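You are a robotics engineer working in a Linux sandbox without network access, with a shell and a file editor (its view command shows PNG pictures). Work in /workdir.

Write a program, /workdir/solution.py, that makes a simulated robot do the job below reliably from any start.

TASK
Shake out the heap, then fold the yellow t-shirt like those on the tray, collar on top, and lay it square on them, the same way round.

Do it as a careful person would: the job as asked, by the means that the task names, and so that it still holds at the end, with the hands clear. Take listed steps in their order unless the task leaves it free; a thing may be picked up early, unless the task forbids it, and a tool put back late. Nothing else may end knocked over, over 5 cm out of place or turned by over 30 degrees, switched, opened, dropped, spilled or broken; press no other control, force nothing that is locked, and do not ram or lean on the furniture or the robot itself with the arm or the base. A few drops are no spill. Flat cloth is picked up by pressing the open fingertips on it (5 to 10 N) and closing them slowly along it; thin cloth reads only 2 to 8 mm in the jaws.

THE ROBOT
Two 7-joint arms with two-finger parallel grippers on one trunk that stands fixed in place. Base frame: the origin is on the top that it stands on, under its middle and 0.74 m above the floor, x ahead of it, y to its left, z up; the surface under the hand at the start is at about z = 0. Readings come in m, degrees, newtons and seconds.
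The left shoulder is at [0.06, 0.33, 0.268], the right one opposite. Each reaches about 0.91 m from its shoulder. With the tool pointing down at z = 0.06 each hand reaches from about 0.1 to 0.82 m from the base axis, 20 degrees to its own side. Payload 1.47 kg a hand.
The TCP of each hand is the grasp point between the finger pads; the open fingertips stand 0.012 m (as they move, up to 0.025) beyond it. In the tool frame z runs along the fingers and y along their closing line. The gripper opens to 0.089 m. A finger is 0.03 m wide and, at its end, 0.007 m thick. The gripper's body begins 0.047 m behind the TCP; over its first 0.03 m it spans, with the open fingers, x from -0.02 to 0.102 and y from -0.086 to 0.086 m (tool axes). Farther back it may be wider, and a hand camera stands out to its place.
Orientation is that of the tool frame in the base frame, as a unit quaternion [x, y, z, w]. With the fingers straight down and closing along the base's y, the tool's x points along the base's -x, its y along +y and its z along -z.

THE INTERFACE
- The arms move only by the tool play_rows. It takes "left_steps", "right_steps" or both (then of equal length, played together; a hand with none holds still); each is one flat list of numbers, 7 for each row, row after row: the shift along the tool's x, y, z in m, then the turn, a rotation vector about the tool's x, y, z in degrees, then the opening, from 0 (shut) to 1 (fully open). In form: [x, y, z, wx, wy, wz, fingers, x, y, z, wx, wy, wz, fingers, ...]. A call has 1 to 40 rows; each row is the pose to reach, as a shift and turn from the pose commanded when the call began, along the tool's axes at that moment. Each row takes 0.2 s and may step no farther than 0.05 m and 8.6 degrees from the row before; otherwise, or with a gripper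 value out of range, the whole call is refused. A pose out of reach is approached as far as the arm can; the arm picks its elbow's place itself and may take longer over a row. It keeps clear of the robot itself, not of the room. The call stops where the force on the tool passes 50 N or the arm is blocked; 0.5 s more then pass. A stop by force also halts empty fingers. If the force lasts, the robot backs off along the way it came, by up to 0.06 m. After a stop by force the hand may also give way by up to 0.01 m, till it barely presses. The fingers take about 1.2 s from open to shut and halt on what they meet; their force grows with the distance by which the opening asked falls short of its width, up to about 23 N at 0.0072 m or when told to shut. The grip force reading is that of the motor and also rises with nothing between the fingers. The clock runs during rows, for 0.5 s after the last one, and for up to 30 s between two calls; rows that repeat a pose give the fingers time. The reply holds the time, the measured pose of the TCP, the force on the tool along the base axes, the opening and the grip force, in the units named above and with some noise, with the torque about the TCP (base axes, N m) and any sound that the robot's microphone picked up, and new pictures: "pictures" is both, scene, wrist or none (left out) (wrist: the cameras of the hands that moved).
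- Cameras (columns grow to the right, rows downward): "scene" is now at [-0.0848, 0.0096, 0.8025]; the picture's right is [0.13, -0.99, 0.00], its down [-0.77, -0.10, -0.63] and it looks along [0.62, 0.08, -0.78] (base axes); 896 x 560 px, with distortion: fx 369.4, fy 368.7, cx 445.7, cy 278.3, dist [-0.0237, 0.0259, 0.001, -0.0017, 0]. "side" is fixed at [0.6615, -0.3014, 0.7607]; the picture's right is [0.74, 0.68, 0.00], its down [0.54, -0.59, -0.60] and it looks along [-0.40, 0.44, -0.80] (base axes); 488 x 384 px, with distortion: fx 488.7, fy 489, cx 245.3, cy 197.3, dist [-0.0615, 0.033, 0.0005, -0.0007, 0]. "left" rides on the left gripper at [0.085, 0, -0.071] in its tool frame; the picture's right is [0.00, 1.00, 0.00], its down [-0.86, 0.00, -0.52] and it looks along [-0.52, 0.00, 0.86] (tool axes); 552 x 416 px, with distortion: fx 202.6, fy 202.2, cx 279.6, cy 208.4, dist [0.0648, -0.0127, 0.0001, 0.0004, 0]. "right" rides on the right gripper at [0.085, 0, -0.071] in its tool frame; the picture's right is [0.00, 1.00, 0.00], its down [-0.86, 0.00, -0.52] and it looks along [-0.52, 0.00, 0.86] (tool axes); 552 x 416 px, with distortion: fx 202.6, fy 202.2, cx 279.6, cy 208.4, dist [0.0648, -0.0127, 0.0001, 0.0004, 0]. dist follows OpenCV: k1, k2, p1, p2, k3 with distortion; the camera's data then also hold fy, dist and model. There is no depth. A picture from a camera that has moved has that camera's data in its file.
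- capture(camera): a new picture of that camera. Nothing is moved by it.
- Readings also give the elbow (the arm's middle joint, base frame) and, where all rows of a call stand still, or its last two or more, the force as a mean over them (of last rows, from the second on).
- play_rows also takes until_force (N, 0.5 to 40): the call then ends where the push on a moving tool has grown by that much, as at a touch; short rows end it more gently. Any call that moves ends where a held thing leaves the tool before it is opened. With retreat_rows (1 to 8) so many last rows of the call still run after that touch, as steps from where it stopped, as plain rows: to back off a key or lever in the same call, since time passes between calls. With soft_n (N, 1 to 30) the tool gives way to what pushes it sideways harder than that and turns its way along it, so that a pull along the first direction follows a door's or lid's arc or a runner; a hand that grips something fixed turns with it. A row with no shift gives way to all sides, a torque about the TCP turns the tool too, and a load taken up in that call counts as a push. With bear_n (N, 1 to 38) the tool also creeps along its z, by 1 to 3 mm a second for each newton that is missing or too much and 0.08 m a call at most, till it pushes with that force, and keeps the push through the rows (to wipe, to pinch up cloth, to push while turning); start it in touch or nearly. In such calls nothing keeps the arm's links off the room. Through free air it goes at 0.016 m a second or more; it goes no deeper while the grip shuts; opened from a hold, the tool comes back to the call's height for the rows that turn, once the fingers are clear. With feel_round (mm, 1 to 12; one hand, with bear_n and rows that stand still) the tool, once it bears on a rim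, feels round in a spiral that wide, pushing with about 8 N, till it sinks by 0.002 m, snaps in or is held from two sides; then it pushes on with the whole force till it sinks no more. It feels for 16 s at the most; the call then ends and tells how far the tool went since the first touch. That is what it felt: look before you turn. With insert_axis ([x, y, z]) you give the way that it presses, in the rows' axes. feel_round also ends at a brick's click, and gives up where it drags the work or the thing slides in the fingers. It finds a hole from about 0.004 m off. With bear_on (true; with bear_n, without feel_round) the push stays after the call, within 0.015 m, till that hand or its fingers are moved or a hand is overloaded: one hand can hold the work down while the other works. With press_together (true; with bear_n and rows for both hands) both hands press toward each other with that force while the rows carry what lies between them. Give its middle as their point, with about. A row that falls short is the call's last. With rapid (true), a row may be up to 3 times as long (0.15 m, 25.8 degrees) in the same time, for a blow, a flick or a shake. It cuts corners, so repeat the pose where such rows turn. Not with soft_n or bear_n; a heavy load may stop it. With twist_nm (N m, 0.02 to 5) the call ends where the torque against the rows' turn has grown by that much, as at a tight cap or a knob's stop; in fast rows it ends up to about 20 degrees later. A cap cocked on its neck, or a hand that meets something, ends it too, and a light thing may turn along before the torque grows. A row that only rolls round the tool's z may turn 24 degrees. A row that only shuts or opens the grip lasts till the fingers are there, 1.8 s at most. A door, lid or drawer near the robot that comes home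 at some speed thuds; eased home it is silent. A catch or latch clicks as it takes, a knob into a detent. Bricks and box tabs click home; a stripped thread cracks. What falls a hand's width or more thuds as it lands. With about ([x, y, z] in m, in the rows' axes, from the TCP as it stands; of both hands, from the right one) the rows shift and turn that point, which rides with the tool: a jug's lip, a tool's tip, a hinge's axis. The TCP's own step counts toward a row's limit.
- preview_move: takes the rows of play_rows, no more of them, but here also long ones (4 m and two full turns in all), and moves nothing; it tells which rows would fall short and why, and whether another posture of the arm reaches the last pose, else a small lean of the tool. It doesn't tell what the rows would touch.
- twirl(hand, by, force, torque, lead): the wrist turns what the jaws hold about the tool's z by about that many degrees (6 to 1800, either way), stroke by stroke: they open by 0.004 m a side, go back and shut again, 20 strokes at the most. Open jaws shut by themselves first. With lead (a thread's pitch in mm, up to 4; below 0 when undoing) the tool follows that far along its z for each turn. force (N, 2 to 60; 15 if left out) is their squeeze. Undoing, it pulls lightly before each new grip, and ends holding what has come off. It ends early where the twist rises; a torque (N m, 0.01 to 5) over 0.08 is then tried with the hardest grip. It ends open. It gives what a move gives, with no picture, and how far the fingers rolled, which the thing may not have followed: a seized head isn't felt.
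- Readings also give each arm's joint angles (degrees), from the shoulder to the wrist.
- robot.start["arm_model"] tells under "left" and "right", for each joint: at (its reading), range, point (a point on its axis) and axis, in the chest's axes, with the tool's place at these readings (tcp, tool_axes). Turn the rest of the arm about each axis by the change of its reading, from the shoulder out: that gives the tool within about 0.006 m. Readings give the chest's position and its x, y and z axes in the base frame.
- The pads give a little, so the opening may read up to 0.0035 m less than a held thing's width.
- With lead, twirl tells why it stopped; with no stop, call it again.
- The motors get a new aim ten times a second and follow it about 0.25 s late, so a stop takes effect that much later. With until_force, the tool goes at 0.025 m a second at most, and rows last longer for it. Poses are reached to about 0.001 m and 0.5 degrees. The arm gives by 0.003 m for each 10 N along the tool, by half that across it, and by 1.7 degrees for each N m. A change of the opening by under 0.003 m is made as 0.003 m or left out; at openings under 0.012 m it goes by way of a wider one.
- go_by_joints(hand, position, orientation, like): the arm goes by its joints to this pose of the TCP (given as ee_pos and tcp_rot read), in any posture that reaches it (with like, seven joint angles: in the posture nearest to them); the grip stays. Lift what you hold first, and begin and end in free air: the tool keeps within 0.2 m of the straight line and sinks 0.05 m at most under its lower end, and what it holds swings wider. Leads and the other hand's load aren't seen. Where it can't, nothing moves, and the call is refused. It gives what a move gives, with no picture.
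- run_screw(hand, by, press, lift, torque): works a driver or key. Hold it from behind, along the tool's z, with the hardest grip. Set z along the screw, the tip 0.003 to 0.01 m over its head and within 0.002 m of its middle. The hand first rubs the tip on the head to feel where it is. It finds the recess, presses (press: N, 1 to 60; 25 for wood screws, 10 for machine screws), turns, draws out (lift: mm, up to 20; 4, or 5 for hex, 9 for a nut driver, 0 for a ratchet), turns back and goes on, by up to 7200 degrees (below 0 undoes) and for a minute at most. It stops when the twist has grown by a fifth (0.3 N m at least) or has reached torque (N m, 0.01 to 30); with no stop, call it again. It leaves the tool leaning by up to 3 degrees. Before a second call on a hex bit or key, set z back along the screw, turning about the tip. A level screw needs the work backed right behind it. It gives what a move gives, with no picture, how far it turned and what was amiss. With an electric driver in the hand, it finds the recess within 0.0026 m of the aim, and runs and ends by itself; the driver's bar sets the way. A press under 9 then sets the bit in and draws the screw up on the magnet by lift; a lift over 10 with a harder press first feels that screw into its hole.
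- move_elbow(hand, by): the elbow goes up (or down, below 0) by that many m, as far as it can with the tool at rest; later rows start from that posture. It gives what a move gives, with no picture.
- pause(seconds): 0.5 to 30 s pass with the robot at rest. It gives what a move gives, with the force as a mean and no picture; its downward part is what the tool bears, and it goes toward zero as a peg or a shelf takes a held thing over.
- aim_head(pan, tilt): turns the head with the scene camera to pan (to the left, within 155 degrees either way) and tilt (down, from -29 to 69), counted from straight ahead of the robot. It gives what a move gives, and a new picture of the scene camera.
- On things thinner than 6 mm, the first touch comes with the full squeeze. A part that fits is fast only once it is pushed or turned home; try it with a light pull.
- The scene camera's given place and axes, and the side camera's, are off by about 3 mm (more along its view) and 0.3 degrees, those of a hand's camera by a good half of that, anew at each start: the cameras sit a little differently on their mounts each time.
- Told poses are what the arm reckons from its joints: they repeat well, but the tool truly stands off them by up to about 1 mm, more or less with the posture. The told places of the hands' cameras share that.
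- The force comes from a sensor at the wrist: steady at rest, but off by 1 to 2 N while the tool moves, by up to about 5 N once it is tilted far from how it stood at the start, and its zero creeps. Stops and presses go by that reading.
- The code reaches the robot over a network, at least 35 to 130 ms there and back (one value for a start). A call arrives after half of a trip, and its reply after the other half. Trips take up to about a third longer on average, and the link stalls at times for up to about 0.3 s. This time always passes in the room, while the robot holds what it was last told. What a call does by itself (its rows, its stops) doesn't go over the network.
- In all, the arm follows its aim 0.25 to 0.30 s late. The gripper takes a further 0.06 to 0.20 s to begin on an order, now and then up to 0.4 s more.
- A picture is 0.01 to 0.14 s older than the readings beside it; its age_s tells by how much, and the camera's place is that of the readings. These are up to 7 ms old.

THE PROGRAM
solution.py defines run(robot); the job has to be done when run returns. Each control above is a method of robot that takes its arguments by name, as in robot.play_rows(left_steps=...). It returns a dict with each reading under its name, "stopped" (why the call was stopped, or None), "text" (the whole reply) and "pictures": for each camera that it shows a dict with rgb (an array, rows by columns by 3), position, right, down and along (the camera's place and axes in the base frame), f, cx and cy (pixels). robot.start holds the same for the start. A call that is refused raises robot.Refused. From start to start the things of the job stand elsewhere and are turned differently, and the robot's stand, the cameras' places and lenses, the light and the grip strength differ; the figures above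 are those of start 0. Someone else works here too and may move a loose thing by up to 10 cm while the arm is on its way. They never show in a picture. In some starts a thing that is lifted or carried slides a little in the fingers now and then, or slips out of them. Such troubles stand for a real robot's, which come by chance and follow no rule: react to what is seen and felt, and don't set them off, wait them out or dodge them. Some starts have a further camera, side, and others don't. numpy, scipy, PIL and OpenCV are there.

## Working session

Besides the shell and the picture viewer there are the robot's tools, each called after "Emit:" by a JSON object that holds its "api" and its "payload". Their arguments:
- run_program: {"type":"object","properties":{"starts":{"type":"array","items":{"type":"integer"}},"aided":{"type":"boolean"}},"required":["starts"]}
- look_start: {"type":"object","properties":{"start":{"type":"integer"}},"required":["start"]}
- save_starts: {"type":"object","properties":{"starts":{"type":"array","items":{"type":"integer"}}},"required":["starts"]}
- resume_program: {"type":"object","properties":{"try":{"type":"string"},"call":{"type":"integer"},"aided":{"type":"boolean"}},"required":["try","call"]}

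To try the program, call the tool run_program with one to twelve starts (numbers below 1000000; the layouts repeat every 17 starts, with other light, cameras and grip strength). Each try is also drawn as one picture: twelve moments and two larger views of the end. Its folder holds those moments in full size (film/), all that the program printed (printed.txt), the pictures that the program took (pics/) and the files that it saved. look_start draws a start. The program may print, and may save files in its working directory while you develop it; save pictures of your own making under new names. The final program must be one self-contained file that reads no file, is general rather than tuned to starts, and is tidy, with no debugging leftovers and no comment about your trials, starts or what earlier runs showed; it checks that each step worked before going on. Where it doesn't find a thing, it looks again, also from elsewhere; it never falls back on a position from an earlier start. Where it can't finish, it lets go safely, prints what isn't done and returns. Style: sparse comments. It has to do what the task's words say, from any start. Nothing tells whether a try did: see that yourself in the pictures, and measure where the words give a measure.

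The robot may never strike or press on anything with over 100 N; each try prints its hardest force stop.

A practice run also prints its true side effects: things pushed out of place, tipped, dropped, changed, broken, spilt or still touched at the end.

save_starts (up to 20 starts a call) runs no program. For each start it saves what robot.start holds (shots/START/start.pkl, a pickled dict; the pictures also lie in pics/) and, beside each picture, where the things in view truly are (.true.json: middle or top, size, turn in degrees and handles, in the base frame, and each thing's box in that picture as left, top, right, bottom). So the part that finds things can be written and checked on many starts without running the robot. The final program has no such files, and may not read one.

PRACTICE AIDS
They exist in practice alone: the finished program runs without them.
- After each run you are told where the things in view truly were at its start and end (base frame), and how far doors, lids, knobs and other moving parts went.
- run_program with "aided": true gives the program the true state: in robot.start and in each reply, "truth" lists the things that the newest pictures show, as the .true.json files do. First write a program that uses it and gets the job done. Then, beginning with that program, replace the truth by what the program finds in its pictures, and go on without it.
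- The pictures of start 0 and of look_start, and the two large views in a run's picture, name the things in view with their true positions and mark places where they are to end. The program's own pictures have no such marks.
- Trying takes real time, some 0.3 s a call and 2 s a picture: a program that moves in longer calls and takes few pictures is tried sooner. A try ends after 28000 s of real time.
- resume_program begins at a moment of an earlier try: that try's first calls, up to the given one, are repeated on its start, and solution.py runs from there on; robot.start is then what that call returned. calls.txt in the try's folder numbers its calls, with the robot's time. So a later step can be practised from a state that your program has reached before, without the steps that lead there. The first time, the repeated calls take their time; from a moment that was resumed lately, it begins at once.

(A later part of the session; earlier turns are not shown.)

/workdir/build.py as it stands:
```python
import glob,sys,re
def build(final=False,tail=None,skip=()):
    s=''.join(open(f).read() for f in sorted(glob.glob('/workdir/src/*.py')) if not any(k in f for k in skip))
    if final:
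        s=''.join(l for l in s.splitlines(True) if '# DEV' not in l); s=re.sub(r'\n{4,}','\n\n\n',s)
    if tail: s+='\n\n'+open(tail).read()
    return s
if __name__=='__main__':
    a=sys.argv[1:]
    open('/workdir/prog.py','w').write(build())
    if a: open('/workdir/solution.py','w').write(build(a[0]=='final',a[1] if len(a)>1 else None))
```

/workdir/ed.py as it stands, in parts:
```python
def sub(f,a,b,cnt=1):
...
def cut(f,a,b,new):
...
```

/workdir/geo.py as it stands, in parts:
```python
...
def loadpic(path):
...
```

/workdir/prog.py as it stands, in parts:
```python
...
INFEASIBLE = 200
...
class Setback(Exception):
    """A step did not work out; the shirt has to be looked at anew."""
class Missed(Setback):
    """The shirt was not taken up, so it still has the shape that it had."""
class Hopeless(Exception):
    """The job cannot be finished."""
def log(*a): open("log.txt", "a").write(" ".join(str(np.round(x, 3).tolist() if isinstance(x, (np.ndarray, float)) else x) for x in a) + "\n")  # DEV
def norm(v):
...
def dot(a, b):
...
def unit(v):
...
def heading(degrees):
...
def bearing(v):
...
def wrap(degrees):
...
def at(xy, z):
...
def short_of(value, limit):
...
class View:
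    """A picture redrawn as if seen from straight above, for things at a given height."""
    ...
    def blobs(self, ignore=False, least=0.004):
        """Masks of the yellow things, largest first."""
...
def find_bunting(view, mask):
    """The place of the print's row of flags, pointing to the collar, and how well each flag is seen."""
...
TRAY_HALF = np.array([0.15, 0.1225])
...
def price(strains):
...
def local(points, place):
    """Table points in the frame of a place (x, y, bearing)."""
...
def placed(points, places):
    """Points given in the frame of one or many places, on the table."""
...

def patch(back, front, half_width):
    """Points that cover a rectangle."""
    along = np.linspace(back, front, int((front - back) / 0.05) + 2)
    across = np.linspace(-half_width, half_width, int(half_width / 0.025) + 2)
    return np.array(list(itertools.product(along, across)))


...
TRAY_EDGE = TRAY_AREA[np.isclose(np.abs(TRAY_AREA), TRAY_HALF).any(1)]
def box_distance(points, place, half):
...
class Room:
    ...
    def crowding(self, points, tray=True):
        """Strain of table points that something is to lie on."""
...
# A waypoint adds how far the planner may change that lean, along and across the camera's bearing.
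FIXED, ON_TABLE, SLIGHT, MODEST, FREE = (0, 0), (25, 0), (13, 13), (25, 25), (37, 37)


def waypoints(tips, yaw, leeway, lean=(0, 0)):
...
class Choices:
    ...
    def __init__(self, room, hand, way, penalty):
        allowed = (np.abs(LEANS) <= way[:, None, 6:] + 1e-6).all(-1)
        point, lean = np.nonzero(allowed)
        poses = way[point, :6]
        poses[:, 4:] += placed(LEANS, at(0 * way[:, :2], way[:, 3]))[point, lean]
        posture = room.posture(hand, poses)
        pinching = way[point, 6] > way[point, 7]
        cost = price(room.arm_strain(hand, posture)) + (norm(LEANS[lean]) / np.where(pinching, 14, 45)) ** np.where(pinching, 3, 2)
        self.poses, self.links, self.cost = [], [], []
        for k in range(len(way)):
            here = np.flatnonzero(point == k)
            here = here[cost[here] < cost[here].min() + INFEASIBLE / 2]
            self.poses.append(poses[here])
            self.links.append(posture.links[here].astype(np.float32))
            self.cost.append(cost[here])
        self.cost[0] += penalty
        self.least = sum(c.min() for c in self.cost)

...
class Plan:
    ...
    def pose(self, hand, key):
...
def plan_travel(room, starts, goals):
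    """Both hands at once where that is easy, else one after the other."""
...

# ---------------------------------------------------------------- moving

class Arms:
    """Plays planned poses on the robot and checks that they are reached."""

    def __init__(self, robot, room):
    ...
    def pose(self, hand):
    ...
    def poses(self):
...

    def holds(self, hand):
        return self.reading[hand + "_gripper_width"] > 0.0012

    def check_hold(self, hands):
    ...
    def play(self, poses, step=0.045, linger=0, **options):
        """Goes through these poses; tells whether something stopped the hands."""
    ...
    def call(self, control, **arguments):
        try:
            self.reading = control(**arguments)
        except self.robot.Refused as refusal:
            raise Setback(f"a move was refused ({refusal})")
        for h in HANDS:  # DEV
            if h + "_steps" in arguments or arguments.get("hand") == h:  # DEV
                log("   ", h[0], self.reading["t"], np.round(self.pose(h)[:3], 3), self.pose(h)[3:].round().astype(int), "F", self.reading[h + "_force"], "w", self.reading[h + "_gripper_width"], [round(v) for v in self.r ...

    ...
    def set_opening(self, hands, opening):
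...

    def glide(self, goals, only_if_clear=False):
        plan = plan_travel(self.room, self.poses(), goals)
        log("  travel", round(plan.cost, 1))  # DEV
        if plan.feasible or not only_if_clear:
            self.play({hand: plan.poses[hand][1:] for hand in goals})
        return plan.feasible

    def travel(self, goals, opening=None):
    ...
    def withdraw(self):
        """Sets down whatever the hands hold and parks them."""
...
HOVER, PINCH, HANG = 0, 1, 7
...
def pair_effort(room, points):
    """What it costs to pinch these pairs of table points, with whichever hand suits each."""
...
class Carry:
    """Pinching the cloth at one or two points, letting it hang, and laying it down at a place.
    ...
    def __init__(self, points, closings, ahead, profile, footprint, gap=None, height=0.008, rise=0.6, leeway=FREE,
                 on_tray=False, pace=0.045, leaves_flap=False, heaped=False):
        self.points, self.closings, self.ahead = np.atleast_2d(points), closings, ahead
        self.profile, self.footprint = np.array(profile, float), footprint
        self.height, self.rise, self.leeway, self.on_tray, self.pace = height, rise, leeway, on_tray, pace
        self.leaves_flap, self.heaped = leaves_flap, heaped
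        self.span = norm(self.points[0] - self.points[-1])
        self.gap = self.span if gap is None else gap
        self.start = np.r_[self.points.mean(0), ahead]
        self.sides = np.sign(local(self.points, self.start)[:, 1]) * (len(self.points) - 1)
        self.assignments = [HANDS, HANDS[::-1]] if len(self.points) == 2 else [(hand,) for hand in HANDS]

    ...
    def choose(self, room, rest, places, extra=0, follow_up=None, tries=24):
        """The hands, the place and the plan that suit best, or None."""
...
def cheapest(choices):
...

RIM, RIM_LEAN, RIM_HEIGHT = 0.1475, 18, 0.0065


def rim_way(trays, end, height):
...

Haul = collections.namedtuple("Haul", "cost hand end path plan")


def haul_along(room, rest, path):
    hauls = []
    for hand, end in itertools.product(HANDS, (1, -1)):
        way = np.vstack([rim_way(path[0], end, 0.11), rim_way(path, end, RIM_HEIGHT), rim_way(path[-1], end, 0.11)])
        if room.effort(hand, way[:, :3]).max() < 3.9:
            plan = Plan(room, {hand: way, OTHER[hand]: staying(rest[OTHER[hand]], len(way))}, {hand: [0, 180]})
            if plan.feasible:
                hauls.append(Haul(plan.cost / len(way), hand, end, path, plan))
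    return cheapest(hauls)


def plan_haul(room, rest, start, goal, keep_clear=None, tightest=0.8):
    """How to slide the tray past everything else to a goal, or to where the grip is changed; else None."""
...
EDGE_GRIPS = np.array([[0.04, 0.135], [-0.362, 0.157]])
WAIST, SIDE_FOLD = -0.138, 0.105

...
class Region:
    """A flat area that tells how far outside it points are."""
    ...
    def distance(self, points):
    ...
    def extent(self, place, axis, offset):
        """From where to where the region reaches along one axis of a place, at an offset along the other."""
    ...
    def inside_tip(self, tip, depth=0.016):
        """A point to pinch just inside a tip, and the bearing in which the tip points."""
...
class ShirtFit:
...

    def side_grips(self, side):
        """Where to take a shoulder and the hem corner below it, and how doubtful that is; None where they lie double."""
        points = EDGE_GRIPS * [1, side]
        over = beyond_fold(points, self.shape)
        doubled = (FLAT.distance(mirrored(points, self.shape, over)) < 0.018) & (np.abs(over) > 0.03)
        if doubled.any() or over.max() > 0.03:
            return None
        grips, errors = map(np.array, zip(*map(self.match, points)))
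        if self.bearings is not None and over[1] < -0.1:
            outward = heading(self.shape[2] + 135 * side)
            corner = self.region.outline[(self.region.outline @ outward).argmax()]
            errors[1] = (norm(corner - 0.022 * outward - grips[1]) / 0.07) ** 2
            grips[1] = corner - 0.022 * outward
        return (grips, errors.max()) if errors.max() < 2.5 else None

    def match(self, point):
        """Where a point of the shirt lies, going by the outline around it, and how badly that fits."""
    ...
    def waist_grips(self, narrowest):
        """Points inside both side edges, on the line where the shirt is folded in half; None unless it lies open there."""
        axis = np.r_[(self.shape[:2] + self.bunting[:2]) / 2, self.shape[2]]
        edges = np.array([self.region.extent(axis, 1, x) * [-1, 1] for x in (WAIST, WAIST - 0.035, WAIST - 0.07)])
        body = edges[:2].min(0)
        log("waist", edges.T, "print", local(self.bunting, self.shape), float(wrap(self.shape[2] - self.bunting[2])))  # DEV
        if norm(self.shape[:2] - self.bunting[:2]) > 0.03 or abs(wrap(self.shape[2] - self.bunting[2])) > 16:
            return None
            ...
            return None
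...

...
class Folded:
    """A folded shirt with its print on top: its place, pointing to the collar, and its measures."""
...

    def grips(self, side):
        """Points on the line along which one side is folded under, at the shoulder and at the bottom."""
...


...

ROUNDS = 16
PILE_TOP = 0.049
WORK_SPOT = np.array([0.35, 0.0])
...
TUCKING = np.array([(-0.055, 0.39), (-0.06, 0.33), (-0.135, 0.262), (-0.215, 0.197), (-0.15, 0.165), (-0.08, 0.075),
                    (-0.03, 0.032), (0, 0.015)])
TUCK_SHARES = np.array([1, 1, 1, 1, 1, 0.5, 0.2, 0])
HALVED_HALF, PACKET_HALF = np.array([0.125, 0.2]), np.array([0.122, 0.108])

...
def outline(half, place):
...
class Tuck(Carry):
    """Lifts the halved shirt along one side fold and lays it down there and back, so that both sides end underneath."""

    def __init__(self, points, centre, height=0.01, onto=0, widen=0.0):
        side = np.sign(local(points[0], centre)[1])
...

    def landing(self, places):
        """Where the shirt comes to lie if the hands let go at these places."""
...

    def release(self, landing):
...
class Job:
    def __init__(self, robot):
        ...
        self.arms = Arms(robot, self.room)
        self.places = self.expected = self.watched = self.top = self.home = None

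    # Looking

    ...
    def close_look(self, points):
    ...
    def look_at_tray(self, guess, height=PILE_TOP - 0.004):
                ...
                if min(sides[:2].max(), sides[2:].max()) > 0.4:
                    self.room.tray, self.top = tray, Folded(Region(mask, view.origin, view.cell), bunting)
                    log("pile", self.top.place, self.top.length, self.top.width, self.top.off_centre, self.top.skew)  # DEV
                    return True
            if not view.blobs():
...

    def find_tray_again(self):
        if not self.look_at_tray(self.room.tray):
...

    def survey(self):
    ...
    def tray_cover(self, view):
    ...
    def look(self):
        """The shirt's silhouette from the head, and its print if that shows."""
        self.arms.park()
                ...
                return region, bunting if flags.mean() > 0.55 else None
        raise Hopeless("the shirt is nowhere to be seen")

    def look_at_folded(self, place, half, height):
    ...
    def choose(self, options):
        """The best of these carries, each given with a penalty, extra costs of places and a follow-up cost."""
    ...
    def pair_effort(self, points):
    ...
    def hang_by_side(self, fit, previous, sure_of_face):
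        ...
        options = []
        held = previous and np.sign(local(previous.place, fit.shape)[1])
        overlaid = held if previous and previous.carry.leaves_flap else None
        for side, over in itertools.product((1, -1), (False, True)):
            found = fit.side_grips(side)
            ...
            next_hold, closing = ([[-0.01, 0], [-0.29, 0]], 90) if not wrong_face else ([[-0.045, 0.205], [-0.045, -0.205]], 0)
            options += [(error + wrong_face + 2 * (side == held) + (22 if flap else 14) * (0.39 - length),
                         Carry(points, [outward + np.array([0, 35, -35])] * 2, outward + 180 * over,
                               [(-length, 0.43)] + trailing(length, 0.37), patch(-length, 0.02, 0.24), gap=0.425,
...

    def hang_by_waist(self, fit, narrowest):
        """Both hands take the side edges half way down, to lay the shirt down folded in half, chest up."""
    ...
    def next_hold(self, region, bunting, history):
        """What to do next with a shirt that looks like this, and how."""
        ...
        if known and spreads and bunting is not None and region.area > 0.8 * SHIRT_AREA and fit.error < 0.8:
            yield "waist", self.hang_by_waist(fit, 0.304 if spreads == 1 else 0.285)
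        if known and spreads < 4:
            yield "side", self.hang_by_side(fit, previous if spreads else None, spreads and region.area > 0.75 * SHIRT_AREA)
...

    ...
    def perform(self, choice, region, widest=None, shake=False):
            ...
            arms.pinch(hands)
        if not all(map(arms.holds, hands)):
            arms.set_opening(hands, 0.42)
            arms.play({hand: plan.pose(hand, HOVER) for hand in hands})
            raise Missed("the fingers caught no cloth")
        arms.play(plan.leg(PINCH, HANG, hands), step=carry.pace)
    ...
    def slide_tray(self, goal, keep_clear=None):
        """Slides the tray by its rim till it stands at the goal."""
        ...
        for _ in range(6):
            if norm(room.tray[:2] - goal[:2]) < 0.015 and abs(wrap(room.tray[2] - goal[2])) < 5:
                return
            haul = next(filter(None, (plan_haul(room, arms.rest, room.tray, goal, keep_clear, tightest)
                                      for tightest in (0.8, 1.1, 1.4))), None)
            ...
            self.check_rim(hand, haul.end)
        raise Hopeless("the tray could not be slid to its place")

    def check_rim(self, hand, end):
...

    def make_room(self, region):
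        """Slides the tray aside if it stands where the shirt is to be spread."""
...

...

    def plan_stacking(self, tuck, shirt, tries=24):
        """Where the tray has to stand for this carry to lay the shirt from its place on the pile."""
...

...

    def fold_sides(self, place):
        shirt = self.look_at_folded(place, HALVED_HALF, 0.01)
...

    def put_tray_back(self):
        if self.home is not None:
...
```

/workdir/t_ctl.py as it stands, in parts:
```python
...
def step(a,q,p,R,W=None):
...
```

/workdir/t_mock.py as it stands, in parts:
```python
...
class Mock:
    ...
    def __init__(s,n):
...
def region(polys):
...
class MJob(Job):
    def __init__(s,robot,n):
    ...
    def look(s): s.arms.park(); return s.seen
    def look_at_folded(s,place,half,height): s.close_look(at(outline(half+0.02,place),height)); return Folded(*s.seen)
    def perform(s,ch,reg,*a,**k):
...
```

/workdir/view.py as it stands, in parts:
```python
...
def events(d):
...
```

```bash
cd /workdir && sed -n 181,215p runs/025_start22/log.txt | cut -c1-420; echo; grep -A200 "^stacked" runs/025_start9/log.txt | grep -v travel | sed 's/\[(.yellow.*cream/cream/' | cut -c1-170 | head -40; grep -m3 -E "^(tray|rim|haul)" runs/025_start9/log.txt | cut -c1-200
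```

```text
    l 269.3 [0.231, 0.062, 0.386] [15, 23, -6] F [2.9, 1.0, 0.8] w 0.005 [47, -46, 16, 130, -5, 78, 74] stopped in row 1 (left hand): the force on the tool changed by as much as was asked; the c
    r 269.3 [0.419, 0.111, 0.384] [-165, 16, 17] F [-2.3, -0.1, -1.8] w 0.002 [28, -2, 23, 98, -2, 60, -142] stopped in row 1 (left hand): the force on the tool changed by as much as was asked; the c
    l 270.1 [0.236, 0.063, 0.387] [15, 23, -6] F [0.9, 0.5, 1.2] w 0.005 [46, -46, 15, 130, -6, 77, 74] 
    r 270.1 [0.414, 0.11, 0.385] [-166, 17, 17] F [-0.5, 0.6, -1.5] w 0.002 [28, -3, 23, 99, -1, 60, -142] 
  picture scene [('yellow', [[0.209, 0.038, 0.342], [0.219, 0.041, 0.119], [0.31, 0.131, 0.03], [0.271, 0.042, 0.263]], [0.195, 0.06, 0.273], 0.1, 0.401, [0.313, 0.084, 0.257], None)]
    l 276.4 [0.256, -0.014, 0.016] [15, 17, 17] F [0.4, 1.0, 4.1] w 0.005 [34, 19, 37, 132, -43, 53, 118] 
    r 276.4 [0.433, 0.031, 0.016] [-165, 6, -24] F [0.4, 0.3, 1.4] w 0.002 [37, 38, 19, 98, -33, 66, -122] 
    l 277.8 [0.256, -0.014, 0.015] [15, 17, 17] F [0.8, 0.0, 1.8] w 0.031 [34, 19, 37, 132, -43, 53, 119] 
    r 277.8 [0.433, 0.031, 0.016] [-165, 6, -24] F [1.5, 0.0, 2.4] w 0.032 [37, 38, 19, 98, -33, 67, -122] 
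    l 278.8 [0.255, -0.015, 0.085] [15, 17, 17] F [0.6, 0.6, 1.3] w 0.031 [31, 7, 41, 132, -31, 58, 108] 
    r 278.8 [0.432, 0.031, 0.084] [-165, 6, -23] F [0.7, -0.6, 0.5] w 0.032 [36, 31, 21, 97, -30, 73, -126] 
  travel 211.8
    l 280.8 [0.292, 0.044, 0.168] [14, 25, 3] F [0.9, 0.4, 1.8] w 0.031 [32, -28, 31, 152, -14, 44, 85] 
short left [0.025, -0.323, -0.112, 4.381, 25.446, 3.327] t: 280.8
left_ee_pos: [0.2816, 0.0422, 0.1898]
left_tcp_rot: [0.967, 0.122, 0.222, -0.001]
left_force: [0.9, 0.4, 1.8]
left_ft_torque: [-0.1, 0.23, 0.0]
left_gripper_width: 0.0309
left_gripper_force: 0.2
left_joint angles: [31.9, -28.2, 31.3, 152.0, -13.9, 43.8, 85.0]
left_elbow: [-0.038, 0.3589, 0.5469]
left hand out of reach, approached as far as the arm can: row 6 (row 6: the arm would meet the other arm; short by 0.007 m and 3.0 degrees)
right_ee_pos: [0.4301, 0.0406, 0.1059]
right_tcp_rot: [-0.124, 0.97, -0.208, 0.027]
right_force: [0.6, 0.2, 0.5]
right_ft_torque: [-0.02, 0.08, -0.05]
rig
setback the left hand did not get where it should
    l 282.1 [0.292, 0.043, 0.168] [14, 25, 3] F [0.8, 0.2, 2.2] w 0.053 [32, -28, 32, 152, -14, 44, 85] 
    r 282.1 [0.433, 0.031, 0.084] [-165, 6, -23] F [0.4, 0.2, 0.6] w 0.054 [36, 31, 20, 97, -30, 73, -126] 
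  travel 204.6
    l 290.7 [0.268, 0.366, 0.281] [10, 0, 0] F [0.4, 0.3, 0.5] w 0.053 [27, -60, -20, 144, -18, 94, 25] 
    r 290.7 [0.267, -0.367, 0.279] [-10, 0, 0] F [0.1, 0.6, -0.6] w 0.054 [-27, -56, 10, 146, 8, 90, -11] 
    l 292.2 [0.268, 0.366, 0.281] [10, 0, 0] F [-0.2, 0.5, 0.1] w 0.053 [-9, -54, 0, 146, 0, 89, 0] 

stacked x [-0.119, 0.119] y [-0.096, 0.123] print [0.014, 0.017] -0.435 was [0.013, -0.008]
haul right 1 [0.438, -0.286, 302.977] [0.451, -0.509, 15.3] 0.005
    r 568.5 [0.518, -0.41, 0.111] [33, -10, 15] F [-0.4, 0.1, 0.4] w 0.022 [-4, 17, -12, 111, 16, 68, -58] 
  picture right cream ', None, None, None, None, [0.436, -0.288, 0.006], -147.0)]
rim [0.44, -0.287, 301.877] [0.001, 0.002] [0.8109999895095825, 0.0, 0.164000004529953, 0.10499999672174454]
    r 570.2 [0.517, -0.41, 0.006] [33, -10, 15] F [-0.7, -0.4, 2.9] w 0.022 [-6, 28, -10, 114, 20, 54, -63] 
    r 571.6 [0.517, -0.41, 0.008] [33, -10, 15] F [-0.5, -0.3, 2.9] w 0.005 [-6, 27, -10, 114, 20, 54, -63] 
    r 575.5 [0.597, -0.468, 0.012] [104, -17, -5] F [2.1, -1.2, 21.6] w 0.0 [-8, 43, -3, 86, -6, 67, -112] 
    r 577.4 [0.597, -0.468, 0.012] [105, -17, -5] F [0.1, 0.1, 0.6] w 0.022 [-9, 43, -3, 86, -6, 67, -113] 
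    r 579.4 [0.593, -0.47, 0.114] [105, -17, -5] F [0.0, 0.2, 0.5] w 0.022 [-9, 35, -3, 82, -7, 79, -114] 
  picture right cream ', None, None, None, None, [0.445, -0.48, 0.006], -86.0)]
rim [0.446, -0.478, 364.21] [-0.003, 0.004] [0.996999979019165, 0.02199999988079071, 0.0, 0.10999999940395355]
haul right 1 [0.446, -0.478, 364.21] [0.451, -0.509, 15.3] 0.0
    r 582.2 [0.593, -0.467, 0.11] [95, -18, -1] F [-0.2, 0.4, 0.5] w 0.022 [-10, 36, -3, 80, -3, 81, -106] 
  picture right cream ', None, None, None, None, [0.445, -0.48, 0.006], -86.0)]
rim [0.446, -0.475, 363.41] [0.001, 0.002] [0.8240000009536743, 0.0, 0.14000000059604645, 0.1120000034570694]
    r 583.8 [0.592, -0.467, 0.007] [94, -18, -1] F [-0.7, 0.4, 2.0] w 0.022 [-10, 44, -3, 84, -3, 69, -105] 
    r 585.2 [0.593, -0.467, 0.008] [94, -18, -1] F [-0.9, 0.0, 3.4] w 0.005 [-10, 44, -3, 84, -3, 69, -105] 
    r 587.5 [0.596, -0.467, 0.008] [103, -17, -4] F [2.2, 3.8, 4.8] w 0.008 [-10, 43, -2, 86, -6, 67, -112] 
    r 589.3 [0.596, -0.467, 0.008] [103, -17, -4] F [-0.2, 0.5, 0.4] w 0.022 [-10, 43, -2, 86, -6, 66, -111] 
    r 590.7 [0.594, -0.469, 0.115] [105, -17, -5] F [0.3, 0.4, 1.1] w 0.022 [-10, 35, -1, 81, -7, 80, -114] 
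  picture right cream ', None, None, None, None, [0.448, -0.484, 0.006], -84.0)]
rim [0.45, -0.483, 366.519] [0.003, 0.006] [0.9950000047683716, 0.02500000037252903, 0.0, 0.0949999988079071]
haul right 1 [0.45, -0.483, 366.519] [0.451, -0.509, 15.3] 0.0
    r 593.1 [0.596, -0.467, 0.109] [96, -18, -2] F [0.0, 0.2, 0.3] w 0.022 [-10, 37, -2, 79, -5, 81, -107] 
  picture right cream ', None, None, None, None, [0.448, -0.484, 0.006], -84.0)]
rim [0.448, -0.477, 363.969] [-0.001, 0.006] [0.9010000228881836, 0.0, 0.1509999930858612, 0.09600000083446503]
    r 595.0 [0.596, -0.466, 0.006] [96, -18, -2] F [0.5, 0.0, 2.1] w 0.022 [-11, 45, -1, 84, -5, 69, -106] 
    r 596.4 [0.595, -0.467, 0.008] [96, -18, -2] F [-1.7, 0.4, 3.7] w 0.005 [-11, 45, -1, 84, -5, 69, -106] 
    r 598.7 [0.595, -0.467, 0.008] [104, -17, -4] F [1.3, 3.2, 5.4] w 0.009 [-11, 43, 0, 86, -7, 67, -111] 
    r 600.4 [0.596, -0.467, 0.008] [104, -17, -4] F [0.2, 0.3, 0.5] w 0.022 [-11, 43, 0, 86, -8, 66, -111] 
    r 601.7 [0.594, -0.469, 0.116] [106, -17, -4] F [0.0, 0.2, 0.5] w 0.022 [-11, 35, 0, 82, -8, 80, -114] 
  picture right cream ', None, None, None, None, [0.448, -0.484, 0.006], -84.0)]
rim [0.451, -0.482, 365.816] [0.002, 0.004] [0.996999979019165, 0.02199999988079071, 0.024000000208616257, 0.1080000028014183]
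haul right 1 [0.451, -0.482, 365.816] [0.451, -0.509, 15.3] 0.0
    r 604.0 [0.597, -0.467, 0.109] [96, -18, -2] F [-0.1, 0.1, 0.4] w 0.022 [-11, 37, -1, 79, -5, 81, -106] 
  picture right cream ', None, None, None, None, [0.448, -0.484, 0.006], -84.0)]
rim [0.449, -0.478, 364.316] [-0.002, 0.004] [0.9150000214576721, 0.0, 0.1379999965429306, 0.09099999815225601]
    r 605.6 [0.598, -0.466, 0.007] [96, -18, -2] F [0.0, 0.3, 1.7] w 0.022 [-12, 45, 0, 83, -6, 70, -105] 
    r 607.0 [0.597, -0.467, 0.008] [96, -18, -2] F [-3.5, 1.0, 4.0] w 0.005 [-12, 45, 0, 83, -6, 70, -105] 
tray [0.452, -0.513, 15.55] [0.8619999885559082, 0.7699999809265137, 0.6549999713897705, 0.8059999942779541] bunting [0.449, -0.51, 17.9] [1.1469999551773071, 1.1299999952316284, 1.1549999713897705, 1
haul right 1 [0.452, -0.513, 15.55] [0.441, -0.284, -60.0] 0.007
rim [0.451, -0.509, 15.3] [0.0, 0.004] [0.8050000071525574, 0.050999999046325684, 0.878000020980835, 0.10700000077486038]
```

```bash
cd /workdir && cat > t_waist.py <<'E'
import sys,re,glob,numpy as np
from prog import *
from geo import loadpic
from view import events
for run in sys.argv[1:]:
  for d in sorted(glob.glob(f'runs/{run}_start*'),key=lambda d:int(d.split('start')[1])):
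    ev=events(d)
    for i,e in enumerate(ev):
        if 'step waist\n' not in e['l']: continue
        g=lambda k:[l for l in e['l'] if l.startswith(k)][-1]
        b=np.array(eval(re.search(r'bunting (\[.*?\])',g('cloth')).group(1))); sh=np.array(eval(re.search(r'fit (\[.*?\])',g('fit')).group(1)))
        pts=np.array(eval(re.search(r'from (\[\[.*?\]\])',g('carry')).group(1)))
        p=loadpic(e['f']); p={x:np.array(v) if isinstance(v,list) else v for x,v in p.items()}
        v=View(p,b,0.5,0.004,0.0025); m=min(v.blobs(),key=lambda m:norm(v.points[m]-b[:2]).min()); R=Region(m,v.origin,v.cell)
        ax=np.r_[pts.mean(0),bearing(pts[1]-pts[0])-90]
        ex=np.array([R.extent(ax,0,y) for y in (0.11,0.05,0,-0.05,-0.11)])
        ob=[l for x in ev[i:] for l in x['l'] if l.startswith('oblong')]
        m=ob and re.match(r'oblong .* size (\S+) (\S+) bulge (\S+) off (\S+) skew (\S+)',ob[0])
        print(d[5:],'hem',ex[:,0].round(3),'top',ex[:,1].round(3),'print',local(b,ax).round(3),'%.0f'%wrap(b[2]-ax[2]),'->',m and (m.group(1),m.group(5)))
E
python3 t_waist.py 023 024 025
```

```text
025_start3 hem [-0.242 -0.241 -0.242 -0.244 -0.241] top [0.228 0.24  0.236 0.244 0.214] print [0.136 0.01 ] 2 -> ('0.24', '0.657')
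025_start6 hem [-0.222 -0.222 -0.22  -0.22  -0.217] top [0.215 0.233 0.232 0.23  0.217] print [ 0.124 -0.011] -5 -> ('0.24', '5.483')
025_start7 hem [-0.232 -0.231 -0.233 -0.235 -0.238] top [0.226 0.249 0.237 0.253 0.226] print [ 0.13  -0.003] 5 -> ('0.245', '0.881')
025_start9 hem [-0.228 -0.219 -0.211 -0.221 -0.219] top [0.205 0.234 0.231 0.235 0.23 ] print [ 0.131 -0.024] 2 -> ('0.24', '-2.432')
025_start11 hem [-0.249 -0.249 -0.246 -0.246 -0.244] top [0.234 0.23  0.225 0.232 0.209] print [0.14  0.015] -10 -> ('0.241', '4.602')
025_start15 hem [-0.222 -0.223 -0.225 -0.225 -0.231] top [0.195 0.239 0.229 0.245 0.222] print [ 0.131 -0.007] 0 -> ('0.262', '2.083')
025_start18 hem [-0.233 -0.233 -0.234 -0.235 -0.237] top [0.222 0.249 0.237 0.245 0.227] print [ 0.131 -0.01 ] 1 -> ('0.237', '2.294')
025_start22 hem [-0.235 -0.237 -0.237 -0.239 -0.248] top [0.213 0.233 0.229 0.231 0.224] print [ 0.136 -0.002] 1 -> ('0.237', '4.212')
025_start25 hem [-0.24  -0.236 -0.237 -0.237 -0.238] top [0.212 0.242 0.234 0.241 0.232] print [ 0.133 -0.005] -2 -> ('0.246', '-3.737')
```

```bash
cd /workdir && cp -r src src_025 && cat ed.py && cat > e1.py <<'E'
from ed import *
# planner: a leaning finger touches with its lower corner
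sub(E,'''        posture = room.posture(hand, poses)
        pinching = way[point, 6] > way[point, 7]
''','''        pinching = way[point, 6] > way[point, 7]
        poses[pinching, :2] += CORNER_SHIFT * poses[pinching, 4:]
        posture = room.posture(hand, poses)
''')
sub(E,'''FIXED, ON_TABLE, SLIGHT, MODEST, FREE = (0, 0), (25, 0), (13, 13), (25, 25), (37, 37)
''','''FIXED, ON_TABLE, SLIGHT, MODEST, FREE = (0, 0), (25, 0), (13, 13), (25, 25), (37, 37)
CORNER_SHIFT = 0.00045  # m per degree: a leaning finger pinches with its lower corner
''')
# arms
sub(F,'''    def holds(self, hand):
        return self.reading[hand + "_gripper_width"] > 0.0012
''','''    def holds(self, hand, thickness=ONE_LAYER):
        return self.reading[hand + "_gripper_width"] > thickness
''')
sub(F,'''# ---------------------------------------------------------------- moving
''','''# ---------------------------------------------------------------- moving

ONE_LAYER, TWO_LAYERS, FOUR_LAYERS = 0.0012, 0.0033, 0.0054

''')
sub(F,'''    def glide(self, goals, only_if_clear=False):
        plan = plan_travel(self.room, self.poses(), goals)
        log("  travel", round(plan.cost, 1))  # DEV
        if plan.feasible or not only_if_clear:
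            self.play({hand: plan.poses[hand][1:] for hand in goals})
        return plan.feasible
''','''    def glide(self, goals, only_if_clear=False, retries=2):
        plan = plan_travel(self.room, self.poses(), goals)
        log("  travel", round(plan.cost, 1))  # DEV
        try:
            if plan.feasible or not only_if_clear:
                self.play({hand: plan.poses[hand][1:] for hand in goals})
        except Setback:
            if self.reading["stopped"] or not retries:
                raise
            return self.glide(goals, only_if_clear, retries - 1)
        return plan.feasible
''')
sub(F,'''"w", self.reading[h + "_gripper_width"],''','''"w", "%.4f" % self.reading[h + "_gripper_width"],''')
# carry
sub(G,'''                 on_tray=False, pace=0.045, leaves_flap=False, heaped=False):''','''                 on_tray=False, pace=0.045, leaves_flap=False, heaped=False, thickness=(ONE_LAYER, ONE_LAYER)):''')
sub(G,'''        self.leaves_flap, self.heaped = leaves_flap, heaped
''','''        self.leaves_flap, self.heaped, self.thickness = leaves_flap, heaped, thickness
''')
sub(G,'''Haul = collections.namedtuple("Haul", "cost hand end path plan")
''','''def prying(path, end):
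    """The torque with which the tray's friction pries the jaws apart along a path, as a share of the most it can be."""
    shifts, spins = np.diff(path[:, :2], axis=0), FRICTION_RADIUS * np.radians(np.diff(path[:, 2]))
    torques = FRICTION_RADIUS * spins - end * RIM * dot(shifts, heading(path[1:, 2] + 90))
    return np.abs(torques) / np.hypot(FRICTION_RADIUS, RIM) / (np.hypot(norm(shifts), spins) + 1e-6)


Haul = collections.namedtuple("Haul", "cost hand end path plan")
''')
sub(G,'RIM, RIM_LEAN, RIM_HEIGHT = 0.1475, 18, 0.0065\n','RIM, RIM_LEAN, RIM_HEIGHT = 0.1475, 18, 0.0065\nFRICTION_RADIUS = 0.105\n')
sub(G,'Haul(plan.cost / len(way), hand','Haul(plan.cost / len(way) + 1.5 * (prying(path, end) ** 4).mean(), hand')
# shirt
sub(H,'WAIST, SIDE_FOLD = -0.138, 0.105','WAIST, SIDE_FOLD, HEM_REACH = -0.134, 0.105, 0.338')
cut(H,'    def grips(self, side):',None,'''    def edge(self, side):
        """How far one side edge is from the print's middle, at the shoulder and at the bottom."""
        edge = (side * self.sides).max(1)
        return np.array([np.median(edge[-5:]), np.median(edge[:5])])

    def grips(self, side, inset):
        """Points on the line along which one side is folded under: over the hem near the shoulder, and at the bottom."""
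        offsets = side * np.minimum(self.edge(side) - 0.011, SIDE_FOLD)
        bottom, top = (self.region.extent(self.axis, 0, y - side * 0.008)[end] for end, y in enumerate(offsets[::-1]))
        hem = HEM_REACH + 2 * bottom
        shoulder = np.clip(min(top - 0.02, hem - 0.028), 0.025, 0.055) - inset
        return placed(np.c_[[shoulder, bottom + 0.02 + inset / 3], offsets], self.axis)
''')
E
python3 e1.py
```

```text
def sub(f,a,b,cnt=1):
    s=open(f).read(); assert a in s,(f,a); open(f,'w').write(s.replace(a,b,cnt))
def cut(f,a,b,new):
    s=open(f).read(); i=s.index(a); j=s.index(b,i) if b else len(s); open(f,'w').write(s[:i]+new+s[j:])
A,B,C,D,E,F,G,H,J=['src/'+n+'.py' for n in 'a_base b_see c_arm d_room e_plan f_arms g_carry h_shirt i_job'.split()]
```

```bash
cd /workdir && cat > e2.py <<'E'
from ed import *
sub(J,'ROUNDS = 16\n','ATTEMPTS, ROUNDS = 5, 14\n')
sub(J,'TUCK_SHARES = np.array([1, 1, 1, 1, 1, 0.5, 0.2, 0])\n','')
cut(J,'    def __init__(self, points, centre, height=0.01','    def landing(','''    def __init__(self, points, centre, start=0.0, onto=0.0, strict=True):
        side = np.sign(local(points[0], centre)[1])
        outward = bearing(points[0] - points[1]) + 90 * side
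        super().__init__(points, [[outward]] * 2, outward, TUCKING + [0, onto], patch(-0.215, 0.02, 0.13), height=start + 0.01,
                         gap=norm(points[0] - points[1]) + 0.005, rise=0.3, leeway=MODEST, on_tray=onto > 0,
                         thickness=(FOUR_LAYERS, TWO_LAYERS) if strict else (ONE_LAYER, ONE_LAYER))
        self.centre, self.turn = np.array([-0.088, local(centre, self.start)[1]]), -90 * side

''')
sub(J,'''        self.places = self.expected = self.watched = self.top = self.home = None
''','''        self.places = self.expected = self.watched = self.top = self.home = None
        self.inset = 0.0
''')
sub(J,'''        raise Hopeless("the shirt is nowhere to be seen")
''','''        return None, None
''')
sub(J,'''        """The shirt's silhouette from the head, and its print if that shows."""''','''        """The shirt's silhouette from the head and its print, as far as they show."""''')
# side holds
sub(J,'''(22 if flap else 14) * (0.39 - length),
                         Carry(points, [outward + np.array([0, 35, -35])] * 2,''','''(450 if flap else 350) * (0.39 - length) ** 2,
                         Carry(points, [outward + np.array([0, 35, -35, 70, -70])] * 2,''')
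sub(J,'''        held = previous and np.sign(local(previous.place, fit.shape)[1])
        overlaid = held if previous and previous.carry.leaves_flap else None
''','''        held, overlaid = fit.last_held(previous)
''')
sub(H,'''    def side_grips(self, side):''','''    def last_held(self, choice):
        """The side by which the shirt was laid, and the same again if its sleeve was left on top."""
        side = choice and np.sign(local(choice.place, self.shape)[1])
        return side, side if choice and choice.carry.leaves_flap else None

    def side_grips(self, side):''')
sub(J,'''            yield "waist", self.hang_by_waist(fit, 0.304 if spreads == 1 else 0.285)
        if known and spreads < 4:''','''            self.overlaid = fit.last_held(previous)[1]
            yield "waist", self.hang_by_waist(fit, 0.304 if spreads == 1 else 0.285)
        if known and spreads < 5:''')
sub(J,'self.top = self.home = None\n','self.top = self.home = self.overlaid = None\n')
sub(J,'''        if not all(map(arms.holds, hands)):
            arms.set_opening(hands, 0.42)
            arms.play({hand: plan.pose(hand, HOVER) for hand in hands})
            raise Missed("the fingers caught no cloth")''','''        if not all(map(arms.holds, hands, carry.thickness)):
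            arms.set_opening(hands, 0.42)
            arms.play({hand: plan.pose(hand, HOVER) for hand in hands})
            raise Missed("the fingers caught too little cloth")''')
# tray
sub(J,'''            if norm(room.tray[:2] - goal[:2]) < 0.015 and abs(wrap(room.tray[2] - goal[2])) < 5:
                return
''','''            if is_near(room.tray, goal, 0.015, 5):
                break
''')
sub(J,'''        raise Hopeless("the tray could not be slid to its place")
''','''        if not is_near(room.tray, goal, 0.04, 20):
            raise Setback("the tray could not be slid to its place")
''')
sub(D,'''def patch(back''','''def is_near(place, other, distance, turn):
    return norm(place[:2] - other[:2]) < distance and abs(wrap(place[2] - other[2])) < turn


def patch(back''')
sub(H,'''norm(self.shape[:2] - self.bunting[:2]) > 0.03 or abs(wrap(self.shape[2] - self.bunting[2])) > 16:''','''not is_near(self.shape, self.bunting, 0.03, 16):''')
cut(J,'    def make_room(self, region):','    def plan_stacking(','''    def slide_tray_aside(self, region):
        """Slides the tray away if it stands where the shirt is to be spread; tells whether that place is free."""
        room = self.room
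        if box_distance(WORK_SPOT, room.tray, TRAY_HALF) > 0.33:
            return True
        turns = np.abs(wrap(self.places[:, 2] - (room.tray if self.home is None else self.home)[2]))
        places = self.places[(turns < 70) & (norm(self.places[:, :2] - WORK_SPOT) > 0.5) & (self.places[:, 1] < 0)]
        costs = (price(room.crowding(placed(TRAY_EDGE, places), tray=False).max(-1)) + (wrap(places[:, 2] - room.tray[2]) / 60) ** 2
                 + 12 * short_of(norm(placed(TRAY_EDGE, places) - WORK_SPOT).min(-1), 0.48)
                 + norm(places[:, :2] - room.tray[:2]))
        for place in places[np.argsort(costs)[:30:2]]:
            if plan_haul(room, self.arms.rest, room.tray, place, region.outline[::8]):
                self.slide_tray(place, region.outline[::8])
                return True
        return False

    def put_shirt_aside(self, region):
        """Lifts the shirt from wherever it is, even from the pile, and sets it down away from the tray."""
        tray = self.room.tray
        gaps = box_distance(region.outline, tray, TRAY_HALF) if region else np.zeros(1)
        if gaps.max() > 0.1:
            point, height = region.inside_tip(region.outline[gaps.argmax()], 0.025)[0], 0.008
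        else:
            point, height = tray[:2] + (0.05 * unit(region.centre - tray[:2]) if region else 0), PILE_TOP + 0.01
        carry = Carry(point, [[0, 45, 90, 135]], 0, [(0, 0.52), (0, 0.08)], patch(-0.12, 0.12, 0.12), height=height, rise=0.3)
        nearness = 10 * short_of(box_distance(self.places, tray, TRAY_HALF), 0.25) + 5 * short_of(self.places[:, 1], 0.1)
        self.perform(self.choose([(0, carry, nearness, None)]), None)

    def make_room(self, handled):
        """Sees to it that the shirt lies on the table, with room around it to be spread."""
        for _ in range(3):
            region = self.look()[0]
            if region is None and not handled:
                raise Hopeless("the shirt is nowhere to be seen")
            on_tray = region is None or region.distance(self.watched.points[self.tray_cover(self.watched)]).min() < 0.008
            if not (on_tray and handled) and self.slide_tray_aside(region):
                return
            try:
                self.put_shirt_aside(region)
            except Setback as trouble:
                log("setback", str(trouble))  # DEV
                self.arms.withdraw()

    def shake_out_and_halve(self):
        """Works on the shirt till it lies flat and face up, then folds it in half."""
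        history, misses = [], 0
        for _ in range(ROUNDS):
            region, bunting = self.look()
            if region is None:
                break
            steps = (step for step in self.next_hold(region, bunting, history) if step[1])
            kind, choice = next(itertools.islice(steps, misses // 2 % 2, None), (None, None))
            log("step", kind)  # DEV
            try:
                if kind == "waist":
                    self.perform(choice, region, choice.carry.span + 0.03)
                    return choice.place + [0, 0, 180]
                self.perform(choice, region, {"ends": 0.59, "side": 0.48}.get(kind), shake=True)
                history, misses = history + [(kind, choice)], 0
            except Setback as trouble:
                log("setback", str(trouble))  # DEV
                self.arms.withdraw()
                misses += 1
                if not isinstance(trouble, Missed):
                    history, misses, self.expected = history + [("middle", choice)], 0, None
        raise Setback("the shirt could not be shaken out flat")

''')
cut(J,'    def fold_sides(self, place):','    def put_tray_back(','''    def fold_sides(self, place, misses):
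        """Folds both sides of the halved shirt under; tells where it then lies."""
        shirt = self.look_at_folded(place, HALVED_HALF, 0.01)
        if not (0.222 < shirt.length < 0.262 and abs(shirt.skew) < 8 and np.abs(shirt.sides[1:4]).min() > 0.13):
            raise Setback("the shirt is not folded in half neatly")
        self.inset, options = 0.012 * min(misses, 2), []
        for side in (1, -1):
            tuck = Tuck(shirt.grips(side, self.inset), shirt.place, strict=misses < 2)
            sleeve_hidden = (side * shirt.sides).max() < 0.18
            hold = np.array([[0.005, -0.088 * side], [0.005, 0.088 * side]])

            def stacking(place, tuck=tuck, hold=hold):
                packet = tuck.landing(place)
                choice = self.plan_stacking(Tuck(placed(hold, place), packet, onto=PILE_TOP), packet, 8)
                return 20 * choice.cost if choice else INFEASIBLE

            leaves_room = -2 * np.clip(norm(tuck.landing(self.places)[:, :2] - self.room.tray[:2]), 0, 0.75)
            options.append((1.5 * sleeve_hidden + 4 * (side == self.overlaid) - 2, tuck, self.pair_effort(hold) + leaves_room, stacking))
        choice = self.choose(options)
        self.perform(choice, shirt.region, choice and choice.carry.span + 0.02)
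        return choice.carry.landing(choice.place)

    def onto_pile(self, tucks, aim):
        return cheapest(tuck.choose(self.room, self.arms.rest, tuck.release(aim)[None]) for tuck in tucks)

    def stack(self, place, misses):
        """Slides the tray to where both hands reach it and lays the folded shirt on the pile."""
        for _ in range(3):
            packet = self.look_at_folded(place, PACKET_HALF, 0.018)
            sides = [side for side in (1, -1) if abs(packet.edge(side).mean() - 0.112) < 0.021 and np.ptp(packet.edge(side)) < 0.025]
            if not (0.222 < packet.length < 0.264 and 0.16 < packet.width < 0.26 and sides):
                raise Setback("the shirt is not folded to the size of the others")
            place = packet.place
            tucks = [Tuck(packet.grips(side, self.inset + 0.008 * misses), place, onto=PILE_TOP, strict=misses < 2) for side in sides]
            if self.onto_pile(tucks, self.room.tray):
                self.find_tray_again()
                choice = self.onto_pile(tucks, self.pile())
                if choice:
                    self.perform(choice, packet.region, choice.carry.span + 0.02)
                    return packet, choice.carry
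            choice = cheapest(self.plan_stacking(tuck, place) for tuck in tucks)
            if choice is None:
                break
            self.slide_tray(choice.carry.landing(choice.place), outline(PACKET_HALF, place))
        raise Setback("there is no room for the tray beside the folded shirt")

    def pile(self):
        return placed(self.top[None, :2], self.room.tray)[0].tolist() + [self.room.tray[2] + self.top[2]]

    def square_up(self, packet, tuck):
        """Checks how the shirt lies on the pile, and lays it anew if it is not square on it."""
        for retries in (2, 1, 0):
            picture = self.close_look(at(outline(PACKET_HALF + 0.025, self.pile()), 0.06))
            view, above = (View(picture, self.pile(), 0.3, PILE_TOP + height) for height in (0.015, 0.03))
            if not view.blobs():
                break
            bunting, flags = find_bunting(above, above.blobs()[0])
            shirt = carried(packet.place, packet.bunting, bunting)
            reach = np.abs(np.percentile(local(view.points[view.blobs()[0]], self.pile()), [0.3, 99.7], axis=0)).max(0)
            along, across = local(shirt, self.pile())[0], local(bunting, self.pile())[1]
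            turn = wrap(bunting[2] - self.pile()[2])
            log("stacked", "reach", reach - PACKET_HALF, "along", along, "across", across, "turn", turn, "flags", flags.min())  # DEV
            if flags.min() < 0.6:
                break
            if ((reach < PACKET_HALF + 0.016).all() and abs(along) + abs(packet.length / 2 - PACKET_HALF[0]) < 0.02
                    and abs(across) < 0.018 and abs(turn) < 7):
                return
            if retries:
                grips = placed(local(tuck.points, packet.bunting), bunting)
                again = Tuck(grips, shirt, start=PILE_TOP, onto=PILE_TOP, strict=False)
                self.perform(self.onto_pile([again], self.pile()), None, again.span + 0.02)
        raise Setback("the shirt does not lie square on the pile")

    def patiently(self, step, place):
        """Repeats a step in which the shirt was not taken up."""
        for misses in range(4):
            try:
                return step(place, misses)
            except Missed as trouble:
                log("setback", str(trouble))  # DEV
                self.arms.withdraw()
        raise Setback("the folded shirt could not be taken up")

    def work(self):
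        self.survey()
        for attempt in range(ATTEMPTS):
            try:
                self.make_room(handled=attempt > 0)
                place = self.patiently(self.fold_sides, self.shake_out_and_halve())
                return self.square_up(*self.patiently(self.stack, place))
            except Setback as trouble:
                log("setback", str(trouble))  # DEV
                self.arms.withdraw()
                self.expected = None
        raise Hopeless("the shirt is not folded neatly on the pile")

''')
sub(J,'''    def pile(self):
        return placed(self.top[None, :2], self.room.tray)[0].tolist() + [self.room.tray[2] + self.top[2]]

''','')
sub(J,'''    def find_tray_again(self):''','''    def pile(self):
        return carried(self.top, np.zeros(3), self.room.tray)

    def find_tray_again(self):''')
sub(J,'''                    self.room.tray, self.top = tray, Folded(Region(mask, view.origin, view.cell), bunting)
                    log("pile", self.top.place, self.top.length, self.top.width, self.top.off_centre, self.top.skew)  # DEV
''','''                    top = Folded(Region(mask, view.origin, view.cell), bunting).place
                    self.room.tray, self.top = tray, 0.6 * wrap(carried(top, tray, np.zeros(3)))
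                    log("pile", self.top)  # DEV
''')
sub(D,'''def is_near(''','''def carried(place, before, after):
    """Where a place goes as the frame that it lies in moves."""
    return np.r_[placed([local(place, before)], after)[0], place[2] + after[2] - before[2]]


def is_near(''')
E
python3 e2.py && python3 build.py && python3 -c "import prog" && cat t_mock.py | head -70
```

```text
import sys,pickle,json,time,glob,numpy as np,cv2
import prog
from prog import *
prog.ROUNDS=9
VERB=len(sys.argv)>2
def lg(*a):
    if VERB and a[0]!='   ' and a[0]!='  travel': print(*[np.round(x,3).tolist() if isinstance(x,(np.ndarray,float)) else x for x in a])
    if a[0]=='  travel' and a[1]>=100: print('   BAD TRAVEL',a[1])
    if a[0] in('setback','NOT DONE'): print('   ',*a)
prog.log=lg
import re
TR={int(f.split('start')[1].split('/')[0])%17:np.array(eval(re.search(r'^tray (\[.*?\])',open(f).read(),re.M).group(1))) for f in glob.glob('runs/021*/log.txt')}
class Mock:
    class Refused(Exception): pass
    def __init__(s,n):
        s.start=pickle.load(open(f'shots/{n}/start.pkl','rb')); s.r=dict(s.start); s.r['stopped']=None; s.r['text']=''; s.room=None
    def sync(s,h):
        s.r[h+'_joint angles']=s.job.room.posture(h,s.job.arms.__class__.pose(type('A',(),{'frame':lambda self,h:(np.array(s.r[h+'_ee_pos']),Rotation.from_quat(s.r[h+'_tcp_rot']))})(),h)).joints.tolist()
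    def play_rows(s,**k):
        s.r=dict(s.r)
        for h in HANDS:
            if h+'_steps' in k:
                rows=np.reshape(k[h+'_steps'],(-1,7)); assert len(rows)<=40
                f=3 if k.get('rapid') else 1
                d=np.diff(np.vstack([np.zeros(7),rows]),axis=0)
                R=Rotation.from_rotvec(np.vstack([[0,0,0],rows[:,3:6]]),degrees=True)
                ang=np.degrees((R[:-1].inv()*R[1:]).magnitude())
                if norm(d[:,:3]).max()>0.05*f or ang.max()>8.6*f: print('   REFUSE',norm(d[:,:3]).max(),ang.max())
                r=Rotation.from_quat(s.r[h+'_tcp_rot'])
                s.r[h+'_ee_pos']=np.array(s.r[h+'_ee_pos'])+r.apply(rows[-1,:3]); s.r[h+'_tcp_rot']=(r*R[-1]).as_quat()
                s.r[h+'_gripper_width']=max(rows[-1,6]*0.089,0.005); s.sync(h); n=len(rows)
        s.r['t']+=0.2*n+0.6
        return s.r
    def go_by_joints(s,hand,position,orientation,like):
        s.r=dict(s.r); s.r[hand+'_ee_pos']=position; s.r[hand+'_tcp_rot']=orientation; s.sync(hand); s.r['t']+=3; return s.r
    def aim_head(s,**k): return s.start
def region(polys):
    m=np.zeros((700,700),np.uint8); o=np.array([-0.4,-0.9]); c=0.0025
    for p in polys: cv2.fillPoly(m,[((p-o)/c).round().astype(np.int32)],1)
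    return Region(m>0,o,c)
def rect(a,b,w): return np.array([[a,-w],[b,-w],[b,w],[a,w]])
class MJob(Job):
    def __init__(s,robot,n):
        Job.__init__(s,robot); robot.job=s; s.rng=np.random.default_rng(n)
        T=[t for f in glob.glob(f'shots/*/pics/*.true.json') if int(f.split('/')[1])%17==n%17 for t in json.load(open(f))['things']]
        h=[t for t in T if t['name'].startswith('yellow')][0]; p=[t for t in T if t['name'].startswith('folded')]
        p=p or [{'centre':[0.0,-0.6] if n%17 in (1,4,5,8,16) else [0.42,-0.48],'yaw':-90 if n%17 in (1,4,5,8,16) else -40}]
        s.tr=np.r_[np.mean([t['centre'][:2] for t in p],0),wrap(np.mean([t['yaw'] for t in p])+90)]
        if n%17 not in(1,4,5,8,16) and not 0<s.tr[2]<90: s.tr[2]=wrap(s.tr[2]+180)
        s.seen=(region([placed(rect(-0.07,0.07,0.09),np.r_[h['centre'][:2],s.room.facing])]),None); s.room.tray=s.tr; s.room.tray=TR.get(n%17,s.tr); s.room.front=s.room.depth-0.78; s.room.right_end=0.94 if s.room.facing>20 else 0.87; s.stage=[]
    def look_at_tray(s,guess,height=0):
        s.close_look(at(placed(TRAY_CORNERS,s.room.tray),0.02)); s.top=Folded(region([placed(rect(-0.12,0.12,0.105),s.room.tray)]),s.room.tray+0.); return True
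    def draw(s,ch,reg):
        im=np.full((330,420,3),255,np.uint8); px=lambda p:np.round(np.c_[(0.55-np.atleast_2d(p)[:,1])/0.0035,(0.85-np.atleast_2d(p)[:,0])/0.0035]).astype(np.int32)
        r=s.room; cv2.polylines(im,[px(r.depth*r.normal+np.outer([-2,2],r.rightward))],0,(0,0,0),2)
        for c in r.shoulders.values(): cv2.circle(im,px(c[:2])[0],17,(150,150,150),-1)
        cv2.circle(im,px(np.array([0.,0]))[0],14,(50,50,50),-1)
        cv2.fillPoly(im,[px(placed(rect(-.15,.15,.1225),r.tray))],(200,200,200)); cv2.fillPoly(im,[px(reg.outline)],(0,200,240))
        if ch:
            for h,p in zip(ch.hands,ch.carry.points):
                col=(255,0,0) if h=='left' else (0,0,255); cv2.circle(im,px(p)[0],4,col,-1); cv2.polylines(im,[px(ch.plan.poses[h][:,:2])],0,col,1)
            cv2.putText(im,f'{ch.cost:.1f}',(5,20),0,0.6,(0,0,0),1)
        s.ims=getattr(s,'ims',[])+[im]
    def check_rim(s,h,e): pass
    def square_up(s,*a): pass
    def picture(s,c): return None
    def has_moved(s,r): return False
    def look(s): s.arms.park(); return s.seen
    def look_at_folded(s,place,half,height): s.close_look(at(outline(half+0.02,place),height)); return Folded(*s.seen)
    def perform(s,ch,reg,*a,**k):
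```

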